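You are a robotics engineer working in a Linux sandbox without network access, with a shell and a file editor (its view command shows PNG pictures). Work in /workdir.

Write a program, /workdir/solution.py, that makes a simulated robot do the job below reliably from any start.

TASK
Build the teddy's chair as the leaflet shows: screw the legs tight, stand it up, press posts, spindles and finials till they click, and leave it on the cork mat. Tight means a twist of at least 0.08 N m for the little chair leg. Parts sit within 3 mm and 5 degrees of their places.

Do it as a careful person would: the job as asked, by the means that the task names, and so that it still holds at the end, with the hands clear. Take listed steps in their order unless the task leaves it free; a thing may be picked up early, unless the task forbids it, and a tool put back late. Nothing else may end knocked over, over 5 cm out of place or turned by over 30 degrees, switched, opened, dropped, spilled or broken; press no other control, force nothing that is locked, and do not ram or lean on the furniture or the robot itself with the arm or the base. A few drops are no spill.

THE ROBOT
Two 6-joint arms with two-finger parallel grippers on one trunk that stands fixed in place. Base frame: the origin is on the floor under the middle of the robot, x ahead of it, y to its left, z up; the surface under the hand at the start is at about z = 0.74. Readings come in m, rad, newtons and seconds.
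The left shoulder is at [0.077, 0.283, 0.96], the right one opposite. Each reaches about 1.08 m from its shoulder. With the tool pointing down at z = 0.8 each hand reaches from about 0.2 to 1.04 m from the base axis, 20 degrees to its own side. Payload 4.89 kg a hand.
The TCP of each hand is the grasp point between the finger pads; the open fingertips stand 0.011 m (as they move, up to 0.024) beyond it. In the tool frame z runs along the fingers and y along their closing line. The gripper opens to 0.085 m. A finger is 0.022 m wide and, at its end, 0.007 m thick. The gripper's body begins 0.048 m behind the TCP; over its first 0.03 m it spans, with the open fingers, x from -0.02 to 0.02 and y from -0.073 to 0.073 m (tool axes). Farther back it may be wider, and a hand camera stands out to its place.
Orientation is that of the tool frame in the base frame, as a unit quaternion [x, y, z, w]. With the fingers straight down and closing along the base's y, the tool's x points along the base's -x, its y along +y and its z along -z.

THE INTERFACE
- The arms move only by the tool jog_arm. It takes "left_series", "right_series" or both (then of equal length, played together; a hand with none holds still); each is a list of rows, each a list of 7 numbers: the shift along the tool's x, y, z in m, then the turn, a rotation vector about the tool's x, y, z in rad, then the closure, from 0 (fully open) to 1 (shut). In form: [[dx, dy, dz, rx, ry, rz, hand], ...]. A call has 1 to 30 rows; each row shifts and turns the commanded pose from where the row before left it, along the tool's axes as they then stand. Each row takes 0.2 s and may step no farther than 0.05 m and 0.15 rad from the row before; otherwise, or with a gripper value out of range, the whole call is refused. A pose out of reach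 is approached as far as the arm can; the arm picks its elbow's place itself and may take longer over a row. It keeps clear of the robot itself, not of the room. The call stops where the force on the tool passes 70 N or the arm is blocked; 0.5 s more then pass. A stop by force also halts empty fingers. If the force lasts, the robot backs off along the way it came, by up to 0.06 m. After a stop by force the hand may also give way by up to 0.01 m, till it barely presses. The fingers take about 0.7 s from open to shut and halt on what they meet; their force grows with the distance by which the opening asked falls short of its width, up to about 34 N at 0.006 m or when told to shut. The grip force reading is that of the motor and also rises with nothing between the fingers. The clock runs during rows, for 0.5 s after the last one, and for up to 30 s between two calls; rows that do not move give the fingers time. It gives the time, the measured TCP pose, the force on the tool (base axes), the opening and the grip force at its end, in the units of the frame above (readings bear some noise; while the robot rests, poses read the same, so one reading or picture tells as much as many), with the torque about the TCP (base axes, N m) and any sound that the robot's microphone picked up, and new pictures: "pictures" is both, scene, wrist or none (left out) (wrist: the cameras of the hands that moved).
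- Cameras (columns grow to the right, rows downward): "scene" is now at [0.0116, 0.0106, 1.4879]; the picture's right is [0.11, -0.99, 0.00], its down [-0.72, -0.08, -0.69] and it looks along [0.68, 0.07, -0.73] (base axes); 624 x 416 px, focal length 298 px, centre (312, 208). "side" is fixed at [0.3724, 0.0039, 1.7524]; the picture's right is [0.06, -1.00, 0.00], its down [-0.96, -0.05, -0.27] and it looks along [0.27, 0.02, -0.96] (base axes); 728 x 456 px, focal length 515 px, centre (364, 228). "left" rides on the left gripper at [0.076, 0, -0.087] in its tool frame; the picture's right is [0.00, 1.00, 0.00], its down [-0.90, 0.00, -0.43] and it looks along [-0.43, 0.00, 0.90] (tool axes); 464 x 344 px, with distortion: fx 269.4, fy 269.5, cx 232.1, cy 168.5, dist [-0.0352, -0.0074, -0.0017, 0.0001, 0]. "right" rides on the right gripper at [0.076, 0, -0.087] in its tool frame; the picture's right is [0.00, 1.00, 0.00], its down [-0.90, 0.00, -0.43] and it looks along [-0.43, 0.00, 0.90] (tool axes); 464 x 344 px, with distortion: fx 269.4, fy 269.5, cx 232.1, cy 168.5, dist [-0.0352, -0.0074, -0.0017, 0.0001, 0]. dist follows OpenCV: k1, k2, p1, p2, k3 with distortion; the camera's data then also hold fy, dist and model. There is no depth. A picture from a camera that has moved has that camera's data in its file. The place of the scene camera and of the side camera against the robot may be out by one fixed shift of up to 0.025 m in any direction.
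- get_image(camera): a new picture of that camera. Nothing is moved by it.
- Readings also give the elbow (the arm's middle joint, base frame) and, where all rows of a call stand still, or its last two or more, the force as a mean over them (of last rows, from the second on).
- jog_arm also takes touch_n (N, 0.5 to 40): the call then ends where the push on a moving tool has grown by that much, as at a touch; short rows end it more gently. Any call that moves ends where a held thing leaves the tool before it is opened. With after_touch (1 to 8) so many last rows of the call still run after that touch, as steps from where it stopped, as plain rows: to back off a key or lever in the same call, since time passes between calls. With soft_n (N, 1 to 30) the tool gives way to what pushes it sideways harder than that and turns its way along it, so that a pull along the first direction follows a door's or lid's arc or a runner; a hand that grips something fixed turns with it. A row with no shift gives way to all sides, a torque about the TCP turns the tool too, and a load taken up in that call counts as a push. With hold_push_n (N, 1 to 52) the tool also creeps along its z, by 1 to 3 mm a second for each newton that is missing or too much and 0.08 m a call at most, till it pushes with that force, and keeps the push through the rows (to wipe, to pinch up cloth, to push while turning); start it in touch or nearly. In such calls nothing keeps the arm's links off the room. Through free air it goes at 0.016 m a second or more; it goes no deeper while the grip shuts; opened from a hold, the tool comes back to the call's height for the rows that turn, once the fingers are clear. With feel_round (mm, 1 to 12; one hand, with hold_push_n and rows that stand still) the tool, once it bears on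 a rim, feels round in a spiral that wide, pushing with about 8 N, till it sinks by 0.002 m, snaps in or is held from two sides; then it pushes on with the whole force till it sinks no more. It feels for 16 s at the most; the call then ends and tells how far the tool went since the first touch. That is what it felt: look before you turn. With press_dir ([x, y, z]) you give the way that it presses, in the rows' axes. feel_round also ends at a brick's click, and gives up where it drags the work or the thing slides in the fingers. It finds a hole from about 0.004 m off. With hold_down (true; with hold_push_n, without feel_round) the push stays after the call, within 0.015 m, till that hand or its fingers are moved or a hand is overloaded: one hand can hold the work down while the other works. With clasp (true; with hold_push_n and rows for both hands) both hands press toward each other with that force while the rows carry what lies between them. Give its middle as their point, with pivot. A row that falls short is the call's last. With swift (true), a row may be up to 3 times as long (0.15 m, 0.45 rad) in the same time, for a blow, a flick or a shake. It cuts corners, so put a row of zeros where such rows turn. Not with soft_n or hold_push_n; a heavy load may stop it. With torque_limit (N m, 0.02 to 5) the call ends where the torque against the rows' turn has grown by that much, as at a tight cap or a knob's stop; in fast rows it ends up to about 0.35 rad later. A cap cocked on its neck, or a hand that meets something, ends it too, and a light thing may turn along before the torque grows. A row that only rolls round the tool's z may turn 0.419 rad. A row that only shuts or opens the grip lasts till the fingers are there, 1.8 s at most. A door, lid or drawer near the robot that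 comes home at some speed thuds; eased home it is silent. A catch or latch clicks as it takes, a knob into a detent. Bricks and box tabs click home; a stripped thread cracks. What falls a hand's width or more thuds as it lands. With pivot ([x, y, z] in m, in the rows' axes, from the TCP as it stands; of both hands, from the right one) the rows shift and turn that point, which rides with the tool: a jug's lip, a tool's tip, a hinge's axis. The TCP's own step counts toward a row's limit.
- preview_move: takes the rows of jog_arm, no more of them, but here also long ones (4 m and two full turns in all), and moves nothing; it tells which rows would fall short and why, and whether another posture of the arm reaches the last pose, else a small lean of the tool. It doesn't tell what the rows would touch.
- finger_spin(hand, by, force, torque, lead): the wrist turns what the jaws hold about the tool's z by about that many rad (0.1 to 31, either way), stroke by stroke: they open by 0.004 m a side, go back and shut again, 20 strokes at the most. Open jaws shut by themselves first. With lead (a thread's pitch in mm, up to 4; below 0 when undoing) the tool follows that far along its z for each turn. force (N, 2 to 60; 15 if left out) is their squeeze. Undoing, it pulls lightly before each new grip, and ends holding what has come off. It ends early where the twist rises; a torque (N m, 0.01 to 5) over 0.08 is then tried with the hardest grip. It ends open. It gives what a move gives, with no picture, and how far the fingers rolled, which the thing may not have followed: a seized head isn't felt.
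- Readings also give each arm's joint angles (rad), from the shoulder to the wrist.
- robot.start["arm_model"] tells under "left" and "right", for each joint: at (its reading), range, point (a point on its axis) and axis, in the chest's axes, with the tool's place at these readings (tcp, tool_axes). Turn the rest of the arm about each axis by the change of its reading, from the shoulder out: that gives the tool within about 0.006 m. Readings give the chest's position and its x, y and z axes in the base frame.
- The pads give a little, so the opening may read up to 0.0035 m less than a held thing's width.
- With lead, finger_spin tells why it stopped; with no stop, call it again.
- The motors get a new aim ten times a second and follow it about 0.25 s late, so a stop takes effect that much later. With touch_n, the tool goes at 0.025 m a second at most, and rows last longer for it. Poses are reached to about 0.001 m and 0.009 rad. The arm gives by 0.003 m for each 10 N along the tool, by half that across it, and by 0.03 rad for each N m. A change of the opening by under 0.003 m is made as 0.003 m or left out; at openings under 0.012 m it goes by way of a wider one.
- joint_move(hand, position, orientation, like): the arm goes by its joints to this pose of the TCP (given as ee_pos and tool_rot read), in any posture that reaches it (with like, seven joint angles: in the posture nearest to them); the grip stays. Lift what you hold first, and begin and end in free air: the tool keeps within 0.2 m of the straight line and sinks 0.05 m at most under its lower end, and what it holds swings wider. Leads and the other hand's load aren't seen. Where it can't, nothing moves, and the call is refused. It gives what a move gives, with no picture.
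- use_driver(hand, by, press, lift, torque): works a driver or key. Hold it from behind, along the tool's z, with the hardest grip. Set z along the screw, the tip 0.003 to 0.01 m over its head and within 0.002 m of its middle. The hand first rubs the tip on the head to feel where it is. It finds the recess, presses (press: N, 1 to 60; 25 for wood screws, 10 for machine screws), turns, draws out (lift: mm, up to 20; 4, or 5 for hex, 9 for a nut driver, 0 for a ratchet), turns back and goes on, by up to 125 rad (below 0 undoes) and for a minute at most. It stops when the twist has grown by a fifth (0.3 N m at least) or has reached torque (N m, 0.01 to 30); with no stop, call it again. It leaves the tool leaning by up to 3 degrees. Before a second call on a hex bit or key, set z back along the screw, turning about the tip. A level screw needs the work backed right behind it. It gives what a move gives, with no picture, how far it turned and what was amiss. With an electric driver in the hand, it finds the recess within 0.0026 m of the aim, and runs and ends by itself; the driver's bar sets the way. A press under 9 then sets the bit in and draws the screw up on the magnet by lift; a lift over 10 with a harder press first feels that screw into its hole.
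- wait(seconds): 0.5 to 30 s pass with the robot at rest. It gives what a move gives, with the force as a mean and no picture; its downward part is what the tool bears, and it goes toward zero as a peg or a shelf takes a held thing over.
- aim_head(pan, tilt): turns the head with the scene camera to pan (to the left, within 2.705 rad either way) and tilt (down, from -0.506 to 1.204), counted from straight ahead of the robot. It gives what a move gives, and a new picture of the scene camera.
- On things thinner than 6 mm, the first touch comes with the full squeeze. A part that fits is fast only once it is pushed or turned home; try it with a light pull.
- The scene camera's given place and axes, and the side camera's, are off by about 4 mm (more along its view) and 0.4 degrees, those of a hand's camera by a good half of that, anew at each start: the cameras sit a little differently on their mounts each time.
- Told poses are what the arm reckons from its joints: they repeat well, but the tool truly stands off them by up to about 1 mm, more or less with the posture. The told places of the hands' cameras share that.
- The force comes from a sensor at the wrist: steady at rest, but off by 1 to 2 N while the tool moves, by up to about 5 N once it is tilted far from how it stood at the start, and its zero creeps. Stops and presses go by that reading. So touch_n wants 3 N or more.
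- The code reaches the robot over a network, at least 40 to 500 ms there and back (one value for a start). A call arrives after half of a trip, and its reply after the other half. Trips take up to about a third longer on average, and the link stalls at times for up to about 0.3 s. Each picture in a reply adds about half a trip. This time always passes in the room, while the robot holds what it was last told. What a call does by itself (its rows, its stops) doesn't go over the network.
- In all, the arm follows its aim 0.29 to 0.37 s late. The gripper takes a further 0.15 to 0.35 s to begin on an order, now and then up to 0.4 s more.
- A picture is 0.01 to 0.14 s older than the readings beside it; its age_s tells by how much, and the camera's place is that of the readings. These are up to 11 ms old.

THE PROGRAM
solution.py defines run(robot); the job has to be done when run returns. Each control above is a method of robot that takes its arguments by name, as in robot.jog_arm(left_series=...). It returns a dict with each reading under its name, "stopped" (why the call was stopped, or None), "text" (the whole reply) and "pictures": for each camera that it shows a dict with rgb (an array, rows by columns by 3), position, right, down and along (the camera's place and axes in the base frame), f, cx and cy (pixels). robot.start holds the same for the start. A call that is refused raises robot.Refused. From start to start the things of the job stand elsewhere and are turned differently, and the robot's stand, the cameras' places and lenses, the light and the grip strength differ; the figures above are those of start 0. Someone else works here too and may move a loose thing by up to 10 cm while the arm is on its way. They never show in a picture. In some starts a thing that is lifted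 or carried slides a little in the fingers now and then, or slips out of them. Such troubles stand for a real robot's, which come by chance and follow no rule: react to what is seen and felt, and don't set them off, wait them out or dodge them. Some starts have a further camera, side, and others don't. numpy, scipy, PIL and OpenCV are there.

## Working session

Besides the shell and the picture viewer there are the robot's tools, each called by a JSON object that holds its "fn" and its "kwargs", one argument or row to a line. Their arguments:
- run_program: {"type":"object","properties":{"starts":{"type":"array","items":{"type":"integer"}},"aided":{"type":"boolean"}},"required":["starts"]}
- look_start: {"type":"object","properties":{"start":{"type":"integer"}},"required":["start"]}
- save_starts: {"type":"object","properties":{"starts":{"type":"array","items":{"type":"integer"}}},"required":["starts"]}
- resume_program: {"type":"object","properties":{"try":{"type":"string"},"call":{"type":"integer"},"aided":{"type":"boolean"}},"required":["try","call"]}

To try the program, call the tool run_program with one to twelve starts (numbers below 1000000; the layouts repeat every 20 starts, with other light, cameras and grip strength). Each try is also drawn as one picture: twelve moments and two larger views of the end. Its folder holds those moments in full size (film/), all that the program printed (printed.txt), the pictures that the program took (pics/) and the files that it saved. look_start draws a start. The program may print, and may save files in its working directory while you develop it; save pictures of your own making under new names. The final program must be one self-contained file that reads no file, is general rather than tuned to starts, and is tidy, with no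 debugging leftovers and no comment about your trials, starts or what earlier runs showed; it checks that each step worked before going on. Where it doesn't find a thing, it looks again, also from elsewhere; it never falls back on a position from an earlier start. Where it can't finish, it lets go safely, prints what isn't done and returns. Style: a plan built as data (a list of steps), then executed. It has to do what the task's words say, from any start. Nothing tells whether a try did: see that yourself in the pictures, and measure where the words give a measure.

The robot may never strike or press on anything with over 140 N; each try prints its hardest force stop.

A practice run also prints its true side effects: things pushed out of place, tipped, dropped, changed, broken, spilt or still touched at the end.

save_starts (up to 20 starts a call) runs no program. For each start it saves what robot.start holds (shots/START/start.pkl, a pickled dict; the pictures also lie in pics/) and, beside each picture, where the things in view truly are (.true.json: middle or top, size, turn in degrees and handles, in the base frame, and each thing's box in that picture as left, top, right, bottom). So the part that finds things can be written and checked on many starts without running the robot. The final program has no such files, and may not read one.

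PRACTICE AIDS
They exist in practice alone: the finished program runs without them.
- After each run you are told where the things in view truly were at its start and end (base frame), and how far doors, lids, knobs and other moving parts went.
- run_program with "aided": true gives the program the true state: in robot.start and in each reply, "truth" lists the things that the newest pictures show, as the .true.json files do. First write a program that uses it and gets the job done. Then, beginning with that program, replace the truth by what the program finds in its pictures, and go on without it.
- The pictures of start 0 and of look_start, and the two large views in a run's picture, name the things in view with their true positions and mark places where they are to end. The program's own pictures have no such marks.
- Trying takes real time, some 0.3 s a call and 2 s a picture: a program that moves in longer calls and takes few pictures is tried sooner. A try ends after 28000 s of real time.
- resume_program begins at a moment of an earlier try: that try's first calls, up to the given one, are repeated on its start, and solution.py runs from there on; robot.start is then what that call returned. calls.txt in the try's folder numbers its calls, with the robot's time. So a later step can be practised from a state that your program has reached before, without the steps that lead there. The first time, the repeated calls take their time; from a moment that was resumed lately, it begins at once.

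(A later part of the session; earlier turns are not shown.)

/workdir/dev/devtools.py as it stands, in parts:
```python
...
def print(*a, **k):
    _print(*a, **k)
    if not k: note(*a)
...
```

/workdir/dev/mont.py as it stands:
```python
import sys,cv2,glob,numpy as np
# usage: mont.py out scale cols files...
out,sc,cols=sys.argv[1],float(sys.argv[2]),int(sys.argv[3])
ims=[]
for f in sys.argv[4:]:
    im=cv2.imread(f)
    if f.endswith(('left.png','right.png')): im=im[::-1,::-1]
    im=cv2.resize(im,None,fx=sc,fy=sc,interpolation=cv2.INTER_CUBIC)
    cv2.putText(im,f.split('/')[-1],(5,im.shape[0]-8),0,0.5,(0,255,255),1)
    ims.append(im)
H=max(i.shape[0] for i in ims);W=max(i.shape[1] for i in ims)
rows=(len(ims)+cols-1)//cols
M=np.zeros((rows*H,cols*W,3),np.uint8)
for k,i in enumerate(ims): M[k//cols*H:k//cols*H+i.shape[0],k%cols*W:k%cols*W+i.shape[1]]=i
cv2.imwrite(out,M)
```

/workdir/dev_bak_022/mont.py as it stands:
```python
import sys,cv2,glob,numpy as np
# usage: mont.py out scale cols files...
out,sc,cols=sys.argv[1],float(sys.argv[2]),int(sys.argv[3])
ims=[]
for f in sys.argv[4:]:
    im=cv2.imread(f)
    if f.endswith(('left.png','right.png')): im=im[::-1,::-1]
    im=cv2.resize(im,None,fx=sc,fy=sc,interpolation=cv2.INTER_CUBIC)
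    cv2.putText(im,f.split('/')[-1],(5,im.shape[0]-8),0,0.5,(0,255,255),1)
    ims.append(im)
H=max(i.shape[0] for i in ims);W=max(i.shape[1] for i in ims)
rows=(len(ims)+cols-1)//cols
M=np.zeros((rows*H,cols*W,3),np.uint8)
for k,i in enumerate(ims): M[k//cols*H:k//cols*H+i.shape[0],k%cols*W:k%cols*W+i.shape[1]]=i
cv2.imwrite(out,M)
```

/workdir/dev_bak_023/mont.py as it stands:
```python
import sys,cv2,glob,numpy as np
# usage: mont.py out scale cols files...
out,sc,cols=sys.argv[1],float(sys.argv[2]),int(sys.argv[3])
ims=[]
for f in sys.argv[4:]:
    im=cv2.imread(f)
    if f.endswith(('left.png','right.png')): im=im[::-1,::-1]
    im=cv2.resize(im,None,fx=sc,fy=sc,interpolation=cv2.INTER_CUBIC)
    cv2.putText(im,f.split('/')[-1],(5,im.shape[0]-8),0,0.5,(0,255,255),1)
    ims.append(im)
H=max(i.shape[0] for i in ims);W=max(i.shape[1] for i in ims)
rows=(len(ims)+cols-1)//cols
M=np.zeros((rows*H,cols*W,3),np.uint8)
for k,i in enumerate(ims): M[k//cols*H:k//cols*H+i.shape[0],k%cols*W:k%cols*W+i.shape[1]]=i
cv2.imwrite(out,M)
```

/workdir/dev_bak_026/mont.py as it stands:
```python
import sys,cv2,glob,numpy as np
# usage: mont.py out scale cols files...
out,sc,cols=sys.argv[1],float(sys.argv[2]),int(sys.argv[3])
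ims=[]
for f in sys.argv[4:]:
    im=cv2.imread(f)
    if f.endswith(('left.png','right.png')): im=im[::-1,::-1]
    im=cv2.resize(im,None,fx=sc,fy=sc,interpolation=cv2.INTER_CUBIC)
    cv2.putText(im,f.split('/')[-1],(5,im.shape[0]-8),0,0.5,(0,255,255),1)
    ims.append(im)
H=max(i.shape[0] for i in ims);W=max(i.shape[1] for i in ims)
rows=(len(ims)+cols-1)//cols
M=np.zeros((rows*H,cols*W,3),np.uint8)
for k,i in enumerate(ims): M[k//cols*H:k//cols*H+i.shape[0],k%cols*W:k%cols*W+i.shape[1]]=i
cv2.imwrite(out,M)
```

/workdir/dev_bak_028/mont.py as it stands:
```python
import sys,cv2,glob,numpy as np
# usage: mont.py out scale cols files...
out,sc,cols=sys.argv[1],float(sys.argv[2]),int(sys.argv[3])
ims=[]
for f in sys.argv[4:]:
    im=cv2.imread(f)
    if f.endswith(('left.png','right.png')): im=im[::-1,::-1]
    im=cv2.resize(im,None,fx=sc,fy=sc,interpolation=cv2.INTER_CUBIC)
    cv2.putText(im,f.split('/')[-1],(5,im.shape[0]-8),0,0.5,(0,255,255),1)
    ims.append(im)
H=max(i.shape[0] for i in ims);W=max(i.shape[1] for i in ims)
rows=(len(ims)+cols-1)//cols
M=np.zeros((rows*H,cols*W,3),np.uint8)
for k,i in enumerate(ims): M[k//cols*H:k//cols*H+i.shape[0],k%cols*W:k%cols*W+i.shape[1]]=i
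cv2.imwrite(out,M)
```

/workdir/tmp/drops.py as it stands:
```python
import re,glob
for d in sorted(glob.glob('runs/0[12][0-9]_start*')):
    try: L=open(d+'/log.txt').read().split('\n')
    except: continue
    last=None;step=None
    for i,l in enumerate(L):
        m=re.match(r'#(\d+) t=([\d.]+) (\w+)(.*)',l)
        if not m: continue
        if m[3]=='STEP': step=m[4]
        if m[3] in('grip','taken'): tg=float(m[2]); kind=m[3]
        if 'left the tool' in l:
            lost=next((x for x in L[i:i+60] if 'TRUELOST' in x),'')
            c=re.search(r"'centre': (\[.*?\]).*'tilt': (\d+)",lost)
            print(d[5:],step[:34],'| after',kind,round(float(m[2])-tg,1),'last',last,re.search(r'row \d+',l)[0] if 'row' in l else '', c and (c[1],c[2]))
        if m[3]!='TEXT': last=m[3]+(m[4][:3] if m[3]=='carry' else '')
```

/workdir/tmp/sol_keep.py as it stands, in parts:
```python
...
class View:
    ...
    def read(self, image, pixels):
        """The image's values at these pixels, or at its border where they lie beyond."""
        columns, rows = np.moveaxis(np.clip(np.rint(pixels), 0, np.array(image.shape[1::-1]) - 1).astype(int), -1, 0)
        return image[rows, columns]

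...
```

```bash
cd /workdir && cat dev/p4z_scan.py
```

```text
# ---------------------------------------------------------------- spotting a part in pictures

NEUTRAL = 0.2

# Where a part may be: its middle, the way along it, and the evidence for that.
Lead = namedtuple("Lead", "evidence centre lengthwise")


class Scan:
    """A view with the known things struck out, in which to look for a part of one kind.

    The turned parts are paler than what they lie on, and the flat ones redder.
    """

    def __init__(self, view, kind, parts, seat, floors, backdrop):
        self.view, self.kind, self.seat, self.eye = view, kind, seat, view.camera.origin
        drop = (self.eye[2] - TABLE) / np.maximum(-view.all_rays[..., 2], 0.05)
        self.range = np.percentile(drop[view.clear], 30)
        blur = max(1.0, 0.4 / self.range)
        glow = cv2.GaussianBlur(np.log(view.rgb + 16) @ ([0.5, 0, 0.5] if kind.round else [1.6, 0, -0.6]), (0, 0), blur)
        self.slope = (np.gradient(glow, axis=1) + 1j * np.gradient(glow, axis=0)) * blur
        ground = self.eye + drop[..., None] * view.all_rays
        margin, printed = ([(shape, frame @ Frame(mm(x, 0, 0))) for shape, frame in backdrop] for x in (6, 50))
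        self.free = view.clear & in_sight(parts, ground, self.eye, MM) & in_sight(printed, ground, self.eye, 8 * MM)
        struck = np.uint8(~self.free)
        for shape, frame in (seat, *floors, *backdrop, *margin):
            for depth in (0, shape.top - shape.bottom):
                rim = np.rint(view.project(frame(shape.rim - UP * depth))).astype(np.int32)
                cv2.polylines(struck, [rim], True, 1, 3)
        self.struck = struck > 0
        self.near = ground[..., 0] < 1.2
        table = self.free & (np.abs(ground[..., 0] - seat[1].origin[0]) < 0.2) & (np.abs(ground[..., 1]) < 0.62)
        table &= in_sight([seat, *floors], ground, self.eye, 5 * MM)
        blue, green = (tint - np.median(tint[table if table.any() else view.clear])
                       for tint in tints(cv2.GaussianBlur(view.rgb, (0, 0), 0.8)))
        if kind.round:
            self.wood = (blue > -0.2) & (blue < 0.42) & (np.abs(green) < 0.2)
        else:
            self.wood = (blue < -0.2) & (green < -0.08)

    @staticmethod
    def flank(slope, struck, inward):
        """How much a slope looks like the part's edge, given the way into the part: 0 to 1."""
        rise = np.maximum((slope * np.conj(inward)).real, 0)
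        return np.where(struck, NEUTRAL, rise ** 4 / (np.abs(slope) ** 2 + 0.02 ** 2) ** 2)

    @cached_property
    def bars(self):
        """Pairs of rays through places where wood lies between two parallel edges."""
        height, width = self.struck.shape
        side, ball = int(np.hypot(height, width)), self.kind is FINIAL
        ratings = []
        for degrees in range(0, 180, 5):
            onto = cv2.getRotationMatrix2D((width / 2, height / 2), degrees, 1)
            onto[:, 2] += (side - width) / 2, (side - height) / 2
            layers = [self.flank(self.slope, self.struck, way * np.exp(1j * np.radians(degrees))) for way in (1j, -1j)]
            layers = cv2.warpAffine(np.dstack([*layers, self.wood & self.free]).astype(np.float32), onto, (side, side))
            rating = []
            for scale in self.view.focal[0] / self.range * 1.2 ** np.arange(-2, 4):
                length = int((0.1 if ball else 0.35) * self.kind.length * scale) * 2 + 1
                upper, lower, wood = cv2.split(cv2.blur(layers, (length, 1)))
                half = int(round(self.kind.girth * scale))
                rating.append(np.minimum(np.roll(upper, half, 0), np.roll(lower, -half, 0)) * wood)
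            ratings.append(cv2.warpAffine(np.max(rating, axis=0), cv2.invertAffineTransform(onto), (width, height)))
        rating = (np.mean(ratings, axis=0) if ball else np.max(ratings, axis=0)) * self.near
        bars = []
        while len(bars) < 4 and rating.max() > 0.22:
            row, column = np.unravel_index(np.argmax(rating), rating.shape)
            angle = np.radians(5 * np.argmax([layer[row, column] for layer in ratings]))
            run = np.array([np.cos(angle), np.sin(angle)])
            bars.append(self.view.rays([column, row] + np.outer((0, 10), run)))
            reach = self.view.focal[0] / self.range * np.array([self.kind.length / 2, 2 * self.kind.girth])
            cv2.ellipse(rating, (int(column), int(row)), reach.astype(int).tolist(), np.degrees(angle), 0, 360, 0, -1)
        return bars

    def evidence(self, centres, axes, share=1.0):
        """How much the picture speaks for, or against, this share of a part with these middles and axes."""
        view, kind = self.view, self.kind
        rays = unit(centres - self.eye)
        steps = np.linspace(-0.45, 0.45, 12) * kind.length * share
        if kind is FINIAL:
            angles = np.linspace(0, np.pi, len(steps), endpoint=False)[:, None]
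            first = unit(np.cross(rays, view.camera.axes[:, 1]))[:, None]
            axes, steps = first * np.cos(angles) + np.cross(rays[:, None], first) * np.sin(angles), 0 * steps
        else:
            axes = axes[:, None]
        points = centres[:, None] + steps[:, None] * axes
        across = np.cross(axes, rays[:, None])
        middle, *flanks = (view.project(points + side * kind.girth * unit(across)) for side in (0, 1, -1))
        sides = [self.flank(view.read(self.slope, flank), view.read(self.struck, flank),
                            np.exp(1j * np.angle((middle - flank) @ [1, 1j]))) for flank in flanks]
        seen = view.read(self.free, middle) * in_sight([self.seat], points, self.eye) * np.linalg.norm(across, axis=-1)
        count = np.maximum(seen.sum(axis=1), 1e-3)
        left, right, wood = (np.sum(seen * values, axis=1) / count for values in (*sides, view.read(self.wood, middle)))
        return (np.sqrt(left * right) * wood - NEUTRAL) * seen.mean(axis=1)


def follow_bar(scans, source, bar, floors):
    """The likeliest place of a part that one scan shows as this bar."""
    kind, (ray, beside) = source.kind, bar
    heights = np.arange(TABLE + 4 * MM, source.seat[1].origin[2] + 0.1, 3 * MM)
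    leans = np.radians([0] if kind is FINIAL else np.arange(-80, 81, 5))
    sideways = unit(beside - (beside @ ray) * ray)
    centres = np.repeat(source.eye + np.outer((heights - source.eye[2]) / min(ray[2], -0.05), ray), len(leans), axis=0)
    axes = np.tile(np.outer(np.cos(leans), sideways) + np.outer(np.sin(leans), ray), (len(heights), 1))

    def best(centres, axes, share):
        ends = centres[:, None] + np.linspace(-0.5, 0.5, 5)[:, None] * share * kind.length * axes[:, None]
        gap = np.min([shape.distance(frame.local(ends)) for shape, frame in floors], axis=(0, 2)) - kind.girth
        evidence = sum(scan.evidence(centres, axes, share) for scan in scans)
        evidence -= np.clip(gap / 0.15, 0, 0.2) + np.maximum(-gap - 8 * MM, 0) / 0.02 + 0.05 * np.abs(axes[:, 2])
        k = np.argmax(evidence)
        return Lead(evidence[k], centres[k], axes[k])

    lead = best(centres, axes, 0.6)
    for _ in range(2):
        shifts = np.outer(np.linspace(-0.35, 0.35, 29) * kind.length, lead.lengthwise)
        lead = best(lead.centre + shifts, np.tile(lead.lengthwise, (len(shifts), 1)), 1.0)
        steps = grid(1, 1, 1, step=1)
        shifts, turns = np.repeat(steps, len(steps), axis=0), np.tile(steps, (len(steps), 1))
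        lead = best(lead.centre + 1.2 * MM * shifts, unit(lead.lengthwise + 0.03 * turns), 1.0)
    if kind is FINIAL:
        return lead._replace(lengthwise=UP)
    beyond = lead.centre + np.outer((-0.8, 0.8), kind.length * lead.lengthwise)
    going_on = sum(scan.evidence(beyond, np.tile(lead.lengthwise, (2, 1)), 0.4) for scan in scans)
    return lead._replace(evidence=lead.evidence - max(*going_on, 0))


def fit_freely(views, kind, frame, blinds):
    """Fits a part that lies about where this frame puts it, trying the attitudes that look alike."""
    model, free = Model.of(kind.shape, blinds), range(5 if kind.round else 6)
    shifts = grid(*(2 * MM + 0.1 * kind.length * kind.lengthwise), step=2 * MM)

    def shifted(guess):
        return search_outline(views, model, [guess], shifts @ guess.axes.T)

    fits = []
    for found, _ in sorted((shifted(frame @ attitude) for attitude in kind.attitudes), key=lambda pair: -pair[1])[:4]:
        found, _ = shifted(fit_outline(views, model, found, free, (3, 2)).frame)
        fit = fit_outline(views, model, found, free, (3, 2, 1.5, 1.2))
        fits.append((rate_outline(views, model, fit.frame, np.zeros((1, 3)))[0] + fit.share, fit))
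    log("freely", [(round(float(r), 2), round(float(f.share), 2)) for r, f in fits])
    return max(fits, key=lambda rated: rated[0])[1]


def varied_views(views, point, count=3):
    """A few of the views that show this point large and from different sides."""
    rays = {view: unit(point - view.camera.origin) for view in views}
    chosen = [min(views, key=lambda view: view.pixel_size(point))]
    while len(chosen) < min(count, len(views)):
        chosen.append(max(views, key=lambda view: min(np.linalg.norm(rays[view] - rays[other]) for other in chosen)
                          / view.pixel_size(point) ** 2))
    return chosen


def sightings(scans, floors, backdrop, blinds):
    """Fits of the part at the few places that the scans speak most for, leaving out what is only printed."""
    kind, fits = scans[0].kind, []
    leads = sorted((follow_bar(scans, scan, bar, floors) for scan in scans for bar in scan.bars),
                   key=lambda lead: -lead.evidence)
    while leads and leads[0].evidence > 0.05 and len(fits) < 4:
        lead = leads[0]
        leads = [other for other in leads if np.linalg.norm(other.centre - lead.centre) > 25 * MM]
        views = [scan.view for scan in scans if scan.evidence(lead.centre[None], lead.lengthwise[None])[0] > 0.05]
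        if views and clearance(backdrop, lead.centre) > kind.girth / 2:
            frame = kind.along(lead.centre, lead.lengthwise)
            fits.append(fit_freely(varied_views(views, lead.centre), kind, frame, blinds))
            log("lead", round(lead.evidence, 2), lead.centre / MM, lead.lengthwise, len(views), round(fits[-1].share, 2))
    return fits
```

```bash
cd /workdir && python3 tmp/drops.py; ls runs | grep -E "^0(1[7-9]|2[0-8])" | cut -d_ -f1 | uniq -c
```

```text
019_start11  14 press in part 8 (arm post) | after grip 5.7 last grip row 14 None
019_start14  18 press in part 12 (spindle) | after grip 4.7 last grip row 12 None
019_start8  9 screw in part 4 (leg) | after grip 3.2 last grip row 5 None
019_start9  12 press in part 6 (back post) | after grip 4.2 last grip row 7 None
019_start9  13 press in part 7 (arm post) | after grip 7.1 last grip row 22 None
022_start0  14 press in part 8 (short post) | after grip 4.4 last grip row 11 ('[0.686, -0.173, 0.768]', '90')
022_start11  8 screw in part 3 (leg) | after grip 9.4 last collar row 1 ('[0.518, -0.002, 0.76]', '77')
022_start6  8 screw in part 3 (leg) | after grip 5.1 last grip row 12 ('[0.374, 0.262, 0.011]', '89')
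022_start9  5 screw in part 1 (leg) | after grip 3.6 last grip row 5 ('[0.393, 0.512, 0.011]', '89')
023_start23  11 press in part 5 (back post) | after grip 3.9 last grip row 5 ('[0.557, -0.082, 0.751]', '95')
023_start23  13 press in part 7 (short post) | after grip 7.1 last carry 19 row 20 ('[0.71, 0.089, 0.896]', '90')
023_start23  20 put on part 14 (top rail) | after grip 8.3 last TROUBLE row 5 ('[0.656, -0.481, 0.757]', '0')
023_start27  8 screw in part 3 (leg) | after grip 36.3 last touch row 1 ('[0.656, -0.196, 0.751]', '89')
023_start30  16 put on part 10 (armrest) | after grip 5.9 last carry 29 row 16 ('[0.829, 0.292, 0.765]', '0')
023_start30  17 press in part 11 (spindle) | after grip 7.6 last carry 24 row 24 ('[0.698, -0.022, 0.893]', '91')
023_start32  20 put on part 14 (top rail) | after grip 150.7 last touched row 1 ('[0.584, -0.243, 0.777]', '0')
026_start35  14 press in part 8 (short post) | after grip 6.9 last carry 20 row 19 None
026_start44  13 press in part 7 (short post) | after grip 7.2 last carry 21 row 19 None
      1 017
      4 018
     12 019
      1 020
      1 021
     12 022
     12 023
      1 024
      1 025
     12 026
      1 027
     12 028
```

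```bash
cd /workdir && python3 dev/mont.py tmp/a.png 0.72 4 $(for i in $(seq 0 19); do echo shots/$i/pics/000_scene.png; done) 2>&1 || ls shots/0 shots/0/pics
```

```text
(no output)
```

View /workdir/tmp/a.png

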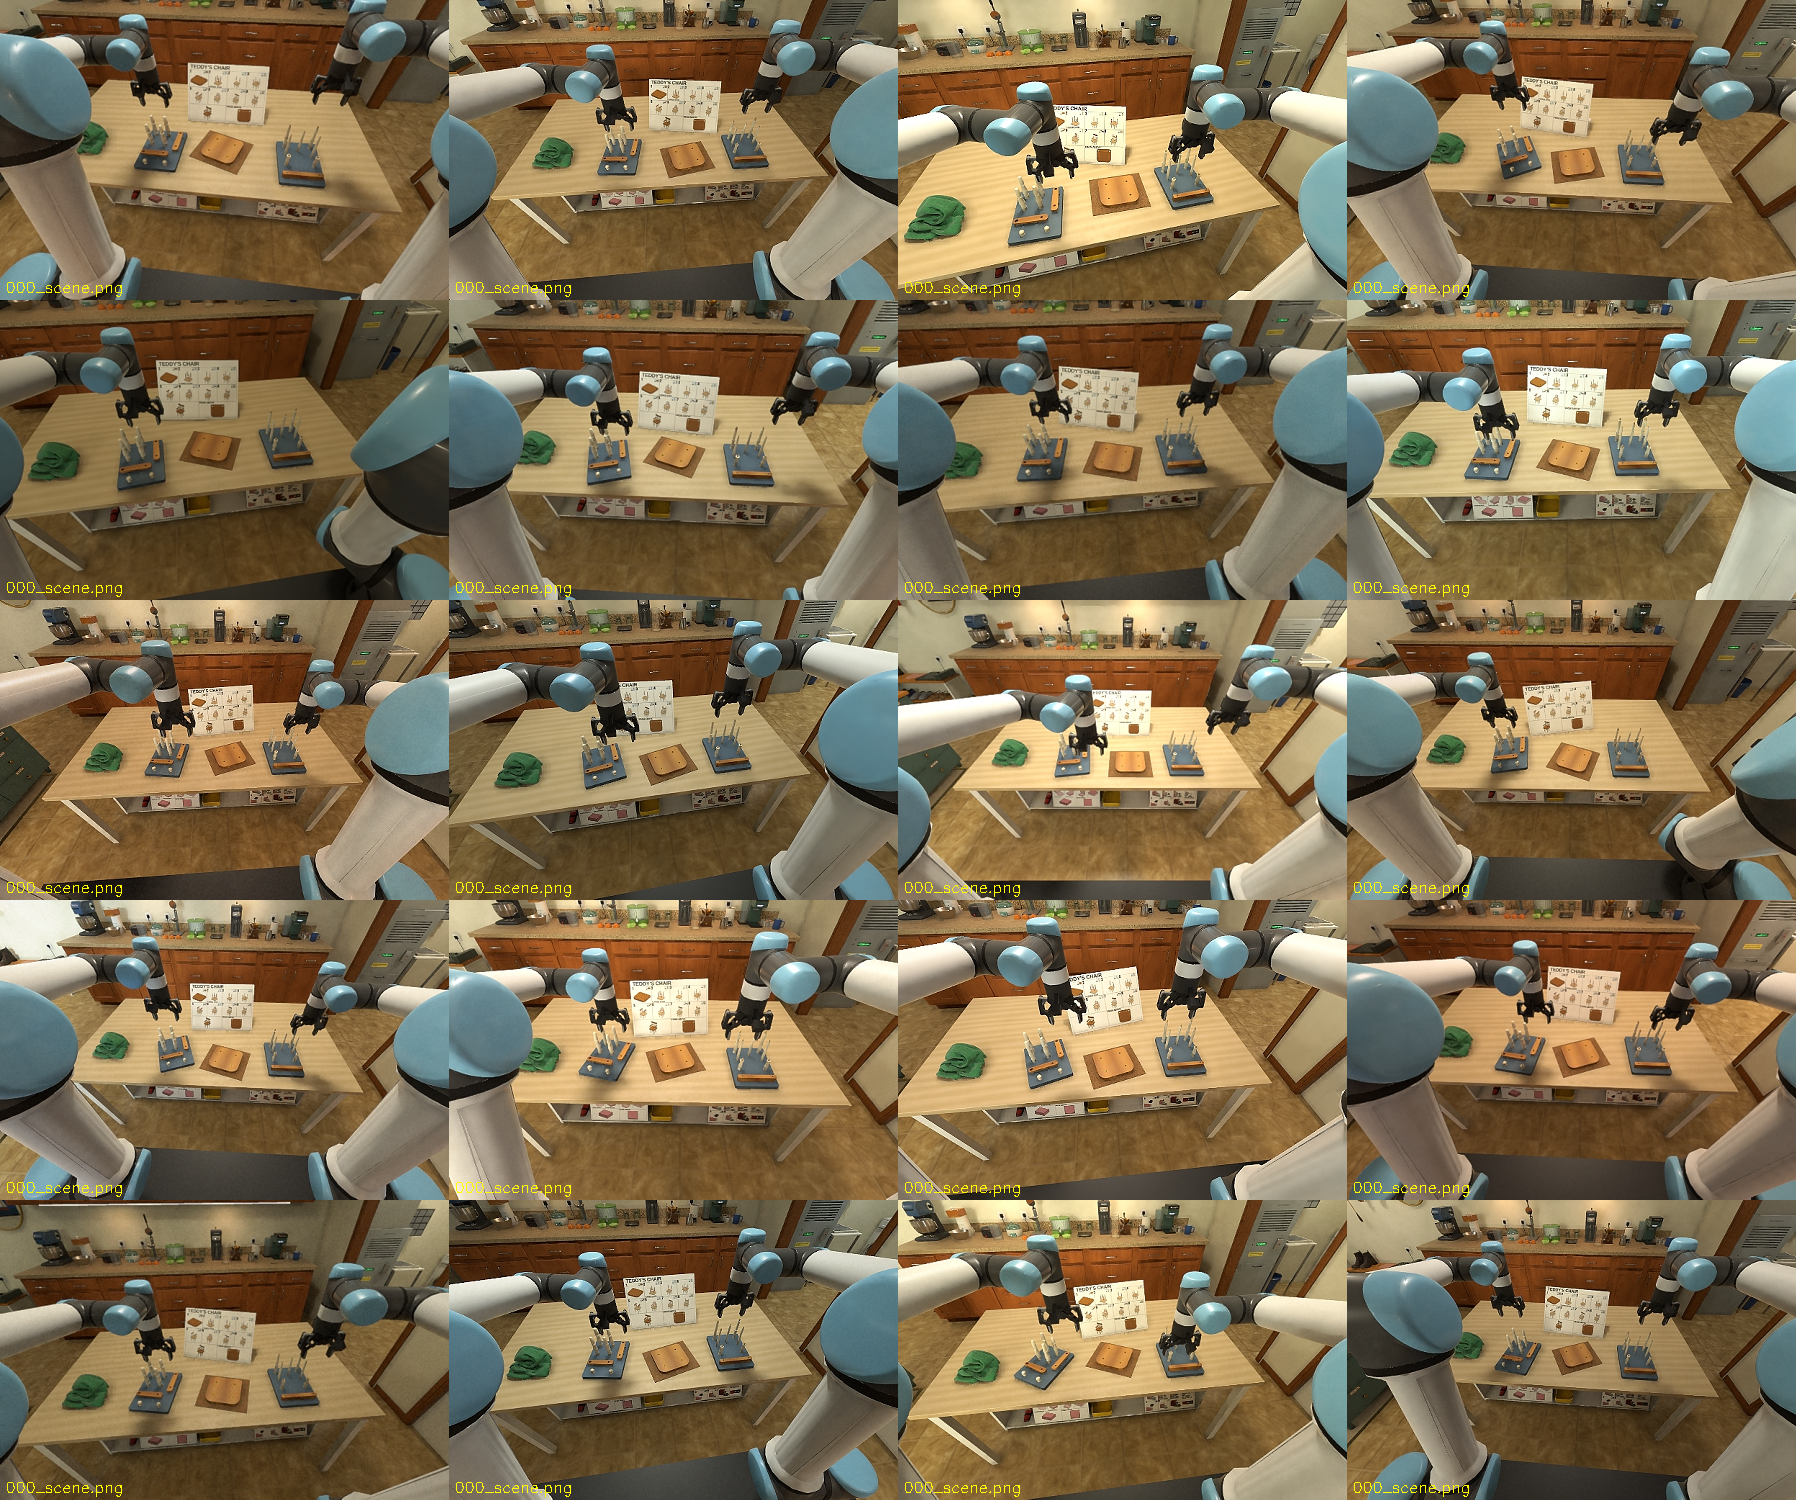

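```bash
cd /workdir && cat runs/028_start52/printed.txt; grep -n wait runs/028_start52/calls.txt | tr '\n' ';'; ls runs/028_start52/pics | grep png | awk -F_ '$1>=215 && $1<=480' | tr '\n' ' '; echo; echo; cat runs/028_start45/printed.txt; grep -n wait runs/028_start45/calls.txt | tr '\n' ';';  ls runs/028_start45/pics | grep png | awk -F_ '$1>=400' | tr '\n' ' '
```

```text
screw in part 4 (leg): the leg did not go in
press in part 6 (back post): the back post did not go in
press in part 6 (back post): the back post has swung round in the fingers
press in part 6 (back post): the back post did not go in
press in part 6 (back post): the back post is not seen well in the hand
press in part 6 (back post): the back post did not go in
press in part 6 (back post): the back post did not go in
press in part 6 (back post): the back post did not go in
The chair is built and stands on the mat.
183:183 424.1 s wait;184:184 425.8 s wait;303:303 728.9 s wait;304:304 730.6 s wait;311:311 748.0 s wait;313:313 751.3 s wait;358:358 842.7 s wait;359:359 844.4 s wait;366:366 861.6 s wait;368:368 865.0 s wait;406:406 954.3 s wait;407:407 956.0 s wait;419:419 997.0 s wait;420:420 998.9 s wait;460:460 1086.4 s wait;461:461 1088.1 s wait;224_right.png 226_right.png 237_left.png 239_left.png 249_left.png 288_right.png 312_right.png 314_right.png 320_right.png 333_right.png 341_right.png 353_left.png 355_left.png 364_left.png 366_left.png 382_right.png 385_right.png 398_right.png 411_left.png 413_left.png 421_left.png 423_left.png 434_right.png 436_right.png 448_right.png 460_right.png 475_left.png 477_left.png 

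press in part 12 (spindle): the spindle did not go in
press in part 12 (spindle): the spindle did not go in
press in part 13 (spindle): the right arm does not get to [ 0.672 -0.     1.033]: it bears on something
press in part 13 (spindle): the right arm does not get to [0.673 0.    1.151]: it bears on something
The chair is built and stands on the mat.
496:496 1176.0 s wait;497:497 1177.6 s wait;509:509 1217.1 s wait;510:510 1218.7 s wait;570:570 1338.7 s wait;571:571 1340.3 s wait;574:574 1345.6 s wait;575:575 1347.2 s wait;400_left.png 404_left.png 435_right.png 442_right.png 454_right.png 456_right.png 460_left.png 462_left.png 464_left.png 466_left.png 468_left.png 470_left.png 472_left.png 475_right.png 477_right.png 479_right.png 482_right.png 484_right.png 486_right.png 488_right.png 490_right.png 500_left.png 502_left.png 504_left.png 506_left.png 508_left.png 510_left.png 512_left.png 515_right.png 518_right.png 520_right.png 522_right.png 524_right.png 526_right.png 528_right.png 531_right.png 544_right.png 555_right.png 570_left.png 572_left.png 584_right.png 586_right.png 599_right.png 612_right.png 614_right.png 616_right.png 622_right.png 637_left.png 639_left.png 649_right.png 651_right.png 665_right.png 679_right.png 690_right.png 697_right.png 709_left.png 715_left.png 726_left.png 732_left.png 743_left.png 
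```

```bash
cd /workdir && P=runs/028_start52/pics; python3 dev/mont.py tmp/b.png 1.0 4 $(ls $P | grep png | awk -F_ -v p=$P '$1>=312 && $1<=530 {print p"/"$0}' | head -24)
```

```text
(no output)
```

View /workdir/tmp/b.png

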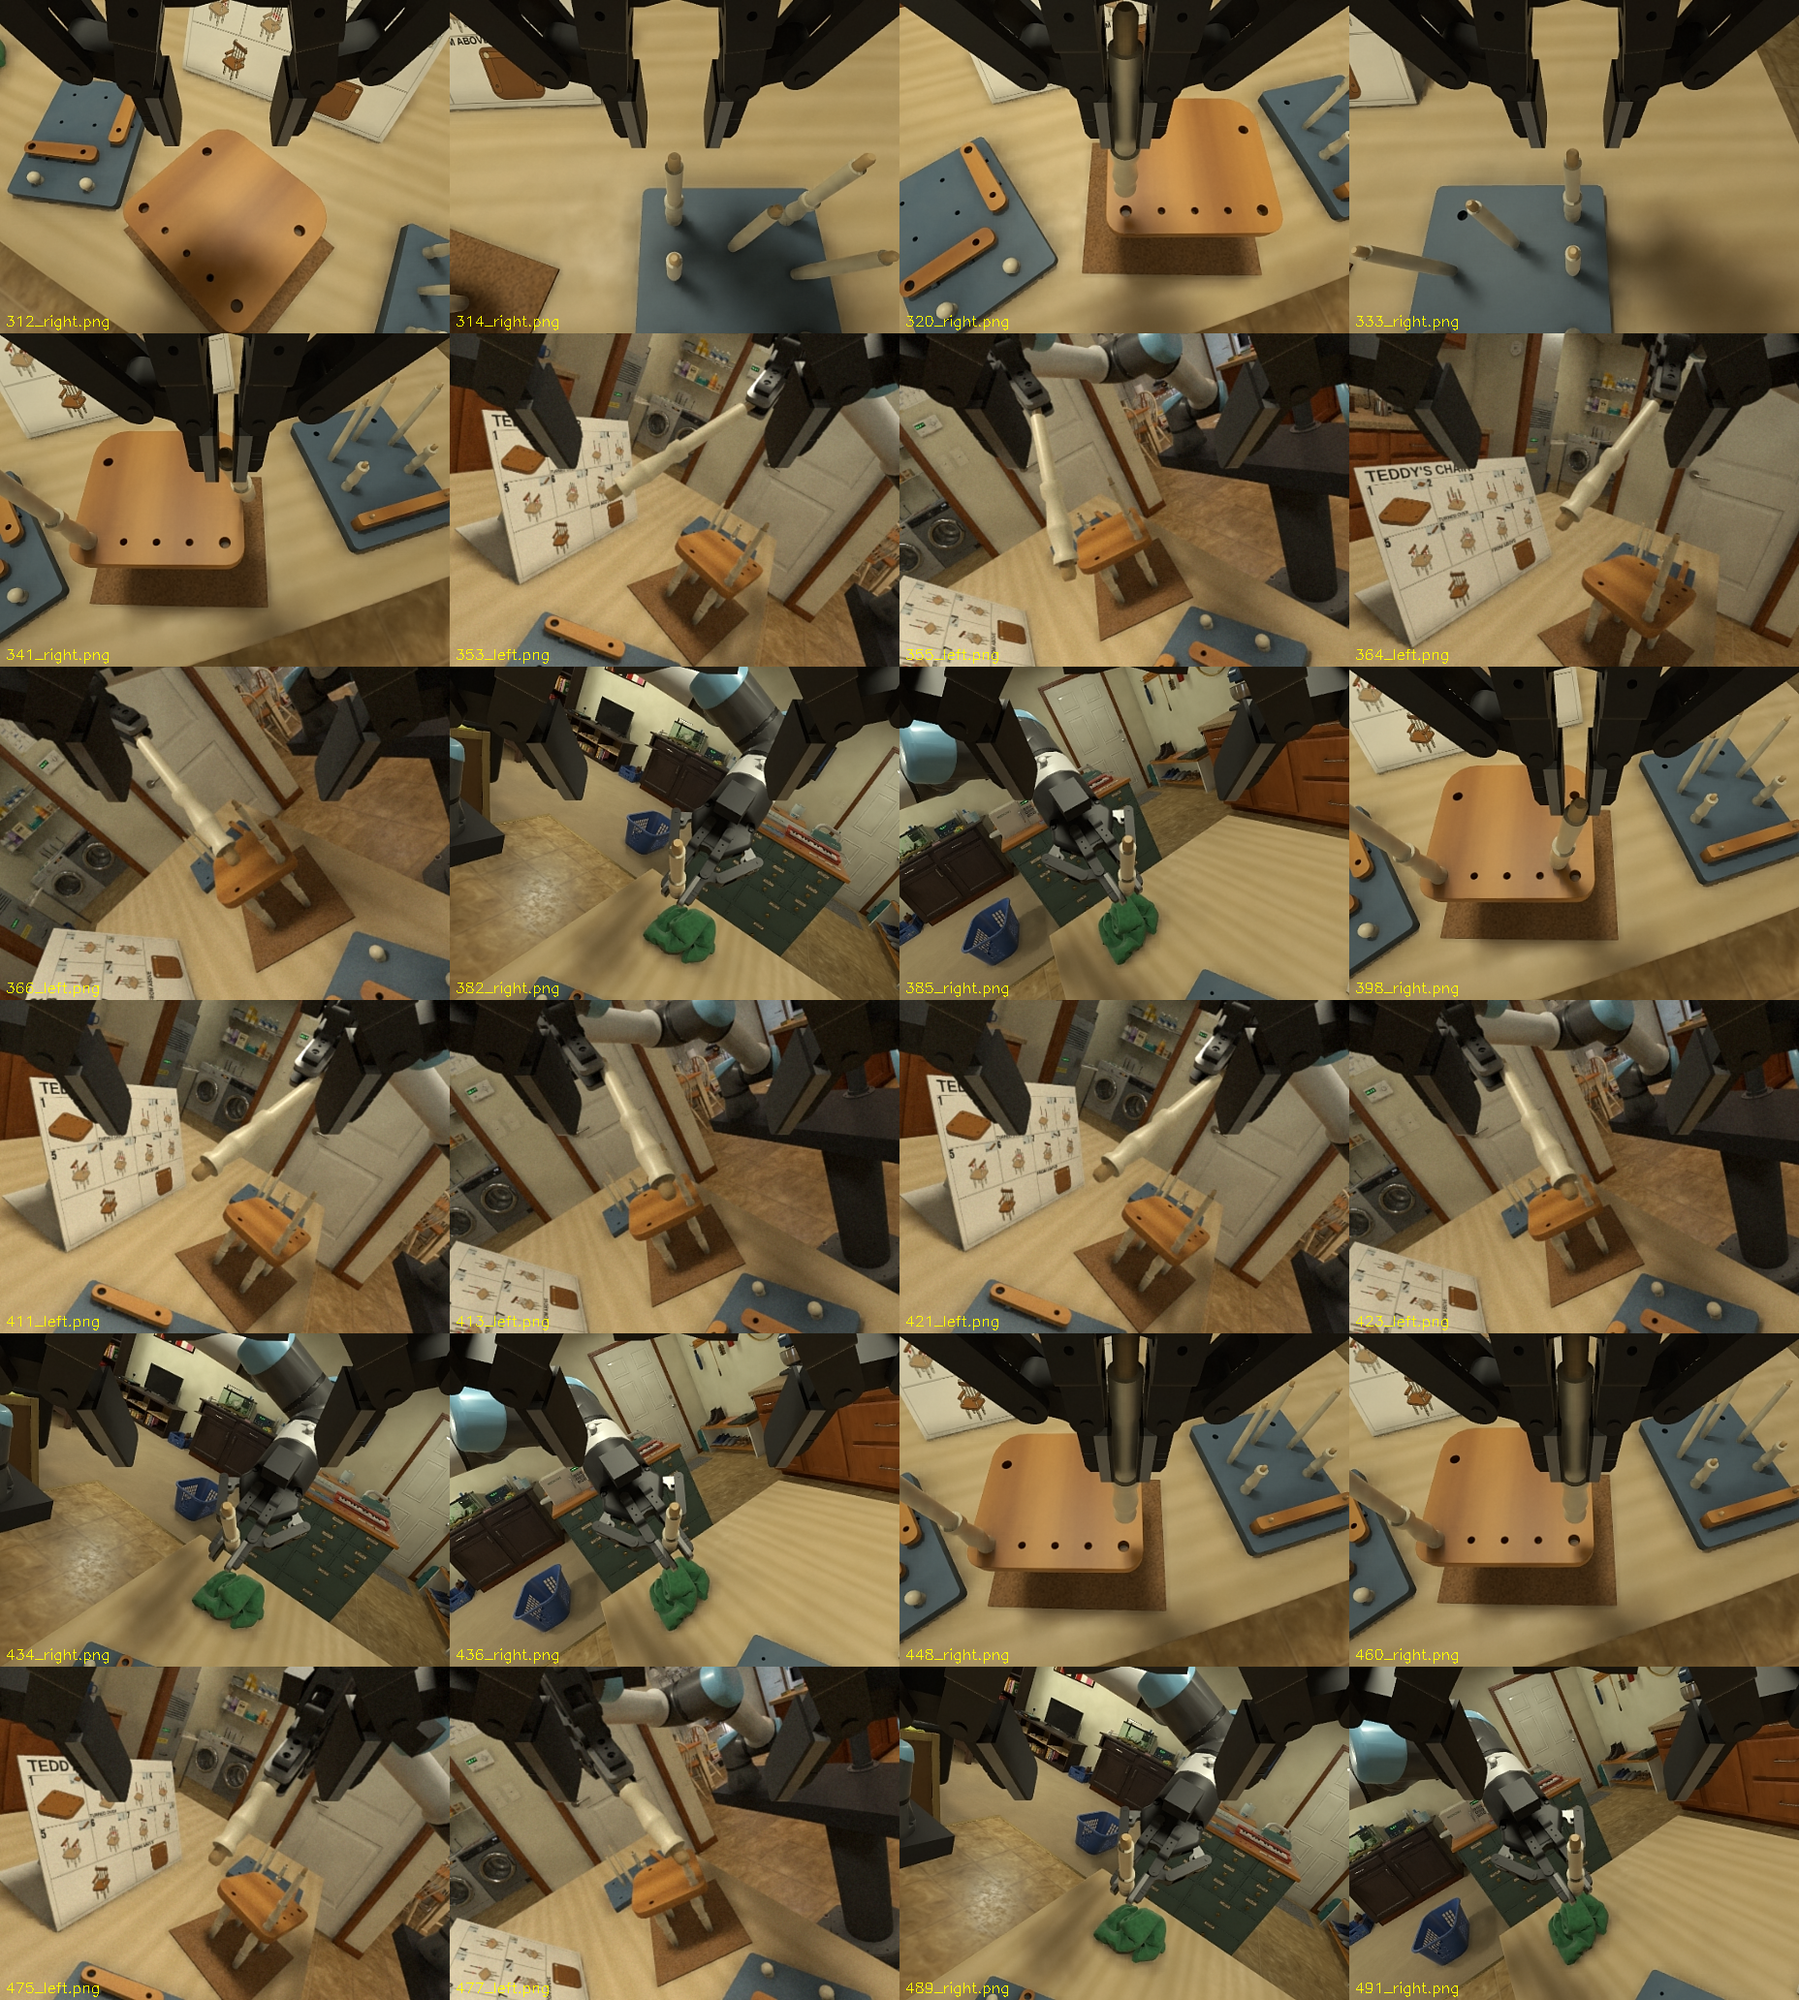

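```bash
cd /workdir && python3 - <<'E'
import re,glob
for d in sorted(glob.glob('runs/02[2-7]_start*')):
    try: L=open(d+'/log.txt').read().split('\n')
    except: continue
    seq=[];step=None
    def flush():
        if any(s.startswith(('taken','grasp','MISS')) for s in seq): print(d[5:],step,'|',' '.join(seq))
    for l in L:
        m=re.match(r'#(\d+) t=([\d.]+) (\w+)(.*)',l)
        if not m:
            if 'did not go' in l: seq.append('MISS')
            elif ': ' in l and not l.startswith(' '): seq.append('T('+l.split(': ')[1][-18:]+')')
            continue
        if m[3]=='STEP': flush(); seq=[]; step=m[4][-14:]
        elif m[3] in('taken','grasp','laid'): seq.append(m[3])
        elif m[3] in('touch','felt'): seq.append(m[3]+re.sub(r'\s+',' ',m[4]).replace(' True ','').replace('[ ','['))
        elif m[3]=='gauge': seq.append('gauge%.1f'%float(m[4]))
    flush()
E
```

```text
022_start0 n part 2 (leg) | T(DEV drop) grasp T(n the way of a leg) grasp T(n the way of a leg) grasp T(n the way of a leg) grasp taken touch[0.09 -0.05 3.42]
022_start0 8 (short post) | T( lost what it held) grasp taken taken touch[0.65 0.36 1.99]
022_start0 rt 9 (armrest) | T(DEV drop) grasp laid grasp
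022_start0 t 10 (armrest) | laid grasp T(DEV drop) grasp laid grasp
022_start0 t 11 (spindle) | touch False [0.02 -0.22 -2.5 ] gauge-8.9 MISS T( is not to be seen) T( is not to be seen) T( is not to be seen) T( is not to be seen) T( is not to be seen) T( is not to be seen) T(ook the chair over)
022_start1 n part 3 (leg) | T(DEV drop) grasp taken touch[0.08 -0.62 2.98]
022_start11 n part 1 (leg) | T(DEV drop) grasp touch[-0.07 0.12 3.5 ]
022_start11 n part 3 (leg) | T( lost what it held) grasp taken touch[0.11 -0.29 3.72]
022_start11  5 (back post) | T(DEV drop) grasp taken touch[-0.84 0.69 0.7 ]
022_start14 n part 1 (leg) | T(DEV drop) grasp taken touch[0.01 -0.2 3.16]
022_start14 n part 2 (leg) | T(DEV drop) grasp taken touch[-0.22 0.03 3.69]
022_start14 t 12 (spindle) | T(DEV drop) touch[0.41 0.2 15.5 ] felt [0.91 -0.5 15.4 ] gauge6.8 MISS T( is not to be seen) T( is not to be seen) T( is not to be seen) T( is not to be seen) T( is not to be seen) T(ook the chair over)
022_start15 n part 1 (leg) | T(DEV drop) T(no hand gets at it) grasp T(ar to be passed on) laid grasp taken touch[0.23 -0.08 2.88]
022_start17 7 (short post) | T(DEV drop) grasp touch[0.12 0.27 1.57]
022_start17 rt 9 (armrest) | T(DEV drop) grasp
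022_start17 t 10 (armrest) | laid grasp
022_start18  6 (back post) | T(DEV drop) grasp touch[0.5 -0.09 27.16] felt [0.7 -2.09 26.76] gauge27.1 MISS T( is not to be seen) T( is not to be seen) T( is not to be seen) T( is not to be seen) T( 0.67 -0.07  1.04]) T(ook the chair over)
022_start6 n part 1 (leg) | T(DEV drop) T(is not to be found) T(is not to be found) T(is not to be found) T(is not to be found) T(is not to be found) grasp taken touch[-1.3 -0.14 3.57]
022_start7 rt 9 (armrest) | T(DEV drop) grasp T(h [0.78 0.3  1.14]) laid grasp taken
022_start7 t 10 (armrest) | laid grasp T(DEV drop) laid grasp
022_start8 n part 2 (leg) | touch[-0.91 -0.2 12.9 ] felt [2.59 0.6 11.2 ] gauge7.0 MISS touch[-0.36 0.71 4.3 ]
022_start8  6 (back post) | T(DEV drop) touch[-0.92 -0.35 20.3 ] felt [-2.52 -0.45 19.5 ] gauge21.2 MISS T( is not to be seen) T( is not to be seen) T( is not to be seen) T( is not to be seen) T( is not to be seen) T(ook the chair over)
023_start21 n part 1 (leg) | touch[0.54 0.03 32.72] gauge28.7 MISS touch[-0.88 0.5 4.2 ]
023_start21 n part 3 (leg) | T(DEV drop) grasp taken touch[-0.85 0.44 3.5 ]
023_start21  5 (back post) | T(DEV drop) grasp taken touch[-0.02 -0.12 0.3 ]
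023_start21 t 10 (armrest) | laid grasp
023_start21 rt 15 (finial) | T(DEV drop) grasp touch[-0.14 0.42 1.49]
023_start22 n part 2 (leg) | T(DEV drop) grasp taken touch[0.23 -0.32 3.26]
023_start22 7 (short post) | touch[0.05 -0.06 13.96] felt [-1.55 -0.16 13.76] gauge13.0 MISS touch[-0.13 -0.37 1.2 ]
023_start22 t 13 (spindle) | T(DEV drop) grasp taken touch[-0.08 -0.65 0.22]
023_start22 rt 16 (finial) | T(DEV drop) T(hair found no rest) T( 0.65 -0.02  0.81]) T( 0.65 -0.02  0.81]) T( 0.67 -0.01  0.83]) T( 0.66 -0.02  0.81]) grasp T( 0.65 -0.01  0.86]) grasp T( 0.65 -0.01  0.86]) T( 0.66 -0.02  0.81]) grasp T( way of the finial) T(ook the chair over)
023_start23 n part 2 (leg) | touch[-0.31 -0.08 40.44] gauge31.5 MISS touch[0.15 -1.28 4.3 ]
023_start23 n part 4 (leg) | T(DEV drop) grasp taken touch[0.49 -0.05 2.69]
023_start23  5 (back post) | T(DEV drop) grasp T( lost what it held) grasp taken touch[-0. -0.32 1.09]
023_start23 7 (short post) | T( lost what it held) grasp taken touch[0.06 0.16 2.37]
023_start23  14 (top rail) | T(DEV drop) touch[-0.25 0.09 23.5 ] MISS laid grasp laid grasp laid grasp laid grasp laid grasp laid grasp laid grasp T(s not come to hand) T( lost what it held) grasp laid grasp laid grasp laid grasp laid grasp laid grasp laid grasp laid T(s not come to hand) grasp laid grasp laid grasp laid grasp laid grasp laid grasp touch[-0.01 -0.24 0.53]
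023_start25 n part 2 (leg) | T(DEV drop) grasp taken taken touch[0.1 0.06 3.46]
023_start25 n part 4 (leg) | touch[-0.32 -0.02 41.6 ] gauge32.7 MISS touch[0.15 0.36 4.2 ]
023_start25 8 (short post) | T(DEV drop) T(is not to be found) grasp taken touch[-0.02 -0.28 2.36]
023_start25 t 10 (armrest) | laid grasp
023_start25  14 (top rail) | touch[0.64 0.01 14.3 ] felt [2.74 1.81 7.6 ] MISS touch[0.08 -0.34 2.8 ] felt [-1.02 -0.34 -0.2 ]
023_start25 rt 15 (finial) | T(DEV drop) grasp touch[-0.22 -0.07 1.61]
023_start26 n part 1 (leg) | T(DEV drop) touch[0.37 -0.22 54.8 ] gauge46.0 MISS taken taken touch[0.09 -0.52 3.93]
023_start26 n part 3 (leg) | touch[-0.65 0.31 11.37] felt [-3.75 -0.09 10.17] gauge6.1 MISS touch[-0.03 -0.13 4.2 ]
023_start26 t 10 (armrest) | laid grasp laid grasp
023_start26 t 11 (spindle) | T(DEV drop) grasp T(way of the spindle) grasp T(way of the spindle) grasp T( 0.89 -0.05  0.82]) grasp T(way of the spindle) T(is not to be found) grasp T(way of the spindle) grasp T(way of the spindle) grasp T( 0.91 -0.02  0.82]) grasp T(way of the spindle) T(ook the chair over)
023_start27 n part 2 (leg) | T( 0.79 -0.07  0.9 ]) touch[0.8 -0.04 54.7 ] gauge45.8 MISS taken taken touch[-0.6 -0.28 3.6 ]
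023_start27 n part 3 (leg) | touch[-0.04 -0.59 40.4 ] gauge36.2 MISS touch[0.12 -0.38 26.2 ] T( lost what it held) grasp taken touch[-1.2 0.04 3.92]
023_start27 n part 4 (leg) | T(DEV drop) grasp taken touch[0.25 0.32 4.12]
023_start27  5 (back post) | T(DEV drop) T(s not come to hand) T(s not come to hand) grasp taken taken touch[0.31 0.03 0.96]
023_start27 t 10 (armrest) | laid grasp
023_start27 t 13 (spindle) | touch[0.18 -0.17 20.32] gauge17.1 MISS touch[0.14 0.4 3.2 ]
023_start27  14 (top rail) | grasp laid grasp touch[0.16 0.23 0.4 ]
023_start27 rt 15 (finial) | T(DEV drop) grasp touch[-0.54 -0.19 13.93] gauge6.3 MISS touch[0.06 -0.12 7.7 ] felt [-0.24 1.38 7.5 ] gauge-0.1 MISS laid grasp touch[-0.77 -0.22 1.78]
023_start28 n part 2 (leg) | touch[-0.7 -0.43 28.16] gauge24.2 MISS touch[0.55 -0.22 7.9 ] felt [2.85 1.48 4. ]
023_start28 n part 3 (leg) | T(DEV drop) grasp taken touch[0.17 0.28 4.17]
023_start28  6 (back post) | T(DEV drop) grasp taken taken touch[-0.04 -0.1 1.7 ]
023_start28 t 10 (armrest) | laid grasp
023_start28 rt 15 (finial) | T(DEV drop) grasp T( way of the finial) grasp T( way of the finial) grasp T( way of the finial) grasp T( way of the finial) grasp T( way of the finial) grasp laid grasp taken T(hold of the finial) T(ar to be passed on) laid grasp taken touch[0.22 -0.3 2.33]
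023_start30 n part 1 (leg) | T(DEV drop) grasp taken touch[0.45 -0.44 3.4 ]
023_start30 n part 3 (leg) | touch[0.31 -0.72 17.7 ] gauge8.8 MISS touch[-0.56 -0.63 4.2 ]
023_start30 n part 4 (leg) | touch[-0.13 0.04 18.7 ] gauge9.5 MISS touch[-0.1 1.13 4.4 ]
023_start30 7 (short post) | touch[0.18 0.45 11.21] felt [0.08 3.05 10.81] gauge9.9 MISS touch[0.2 -0.22 1.4 ]
023_start30 8 (short post) | T(DEV drop) grasp taken touch[0.04 0.49 1.79]
023_start30 t 10 (armrest) | laid grasp T( lost what it held) grasp
023_start31 n part 2 (leg) | touch[-0.18 0.32 22.09] gauge17.9 MISS touch[-0.31 0.1 4.3 ]
023_start31 n part 3 (leg) | T(DEV drop) grasp taken touch[-0.44 0.62 4.24]
023_start31 n part 4 (leg) | T( is not to be seen) T(o [0.55 0.03 0.9 ]) taken taken T( is not to be seen) T( is not to be seen) taken taken T( is not to be seen) T( is not to be seen) taken taken T( is not to be seen) T( is not to be seen) taken taken T( is not to be seen) T( is not to be seen) laid T(ook the chair over)
023_start32 n part 1 (leg) | T(DEV drop) grasp touch[-0.37 -0.06 3.76]
023_start32 n part 2 (leg) | touch[0.22 -0.64 27.63] gauge23.5 MISS touch[0.14 -0.03 4.2 ]
023_start32 7 (short post) | T(DEV drop) grasp laid grasp taken touch[-0.1 -0.32 2.74]
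023_start32  14 (top rail) | T(DEV drop) grasp T( lost what it held) grasp laid grasp laid grasp touch[-0.43 0.57 -0.02]
023_start32 rt 15 (finial) | touch[-0.47 -0.11 7.3 ] felt [-0.67 1.89 7. ] gauge5.8 MISS touch[-0.48 -0.1 1.3 ]
023_start32 rt 16 (finial) | touch[0.57 -0.57 4.7 ] felt [1.17 2.73 4.6 ] gauge6.6 MISS touch[0.75 -0.01 -0.1 ]
026_start33 7 (short post) | touch[-0.15 -0.63 25.3 ] gauge24.1 MISS touch[0.31 -0.3 1.5 ]
026_start33 8 (short post) | touch[-0.22 0.45 4.9 ] felt [-1.22 -1.05 4.7 ] gauge3.6 MISS touch[-0.41 0.02 3.5 ]
026_start33 t 10 (armrest) | laid grasp
026_start35 n part 3 (leg) | touch[-0.37 0.02 53.2 ] gauge44.8 MISS T(n well in the hand) T(n well in the hand) laid grasp taken touch[-0.12 0.08 3.37]
026_start35 8 (short post) | T( lost what it held) grasp taken touch[0.65 0.14 4.28]
026_start35 t 10 (armrest) | grasp laid grasp
026_start35  14 (top rail) | touch[0.53 -0.03 4.2 ] felt [-1.97 -1.73 3.8 ] MISS touch[0.02 0.22 3.9 ] felt [0.32 2.42 3.8 ] MISS laid grasp laid grasp touch[0.32 0.42 -0.33]
026_start35 rt 16 (finial) | touch[0.36 0.11 6.4 ] felt [0.66 2.51 5.7 ] gauge6.1 MISS touch[0.23 -0.14 0.3 ]
026_start36 t 10 (armrest) | laid grasp
026_start37 t 10 (armrest) | laid grasp
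026_start39 n part 4 (leg) | touch[0.09 0.04 15.9 ] gauge6.9 MISS touch[0.36 -0.57 4.2 ]
026_start39 t 10 (armrest) | laid grasp
026_start40 n part 4 (leg) | touch[0.41 -0.1 18.6 ] gauge14.5 MISS touch[-0.61 0.15 4.3 ]
026_start40 8 (short post) | touch[-0.08 0.22 24.9 ] gauge23.4 MISS touch[-0.42 -0.22 1.4 ]
026_start40 t 10 (armrest) | laid grasp
026_start41 t 10 (armrest) | laid grasp
026_start44 7 (short post) | T( lost what it held) grasp taken touch[-0.05 0.18 2.25]
026_start44 t 12 (spindle) | T( 0.7  -0.01  1.04]) T(t seen well enough) T(n well in the hand) laid grasp taken touch[0.15 -0.43 2.18]
027_start39 rt 15 (finial) | grasp touch[-0.43 -0.28 7.6 ] gauge6.9 MISS touch[0.27 0.23 0.6 ]
```

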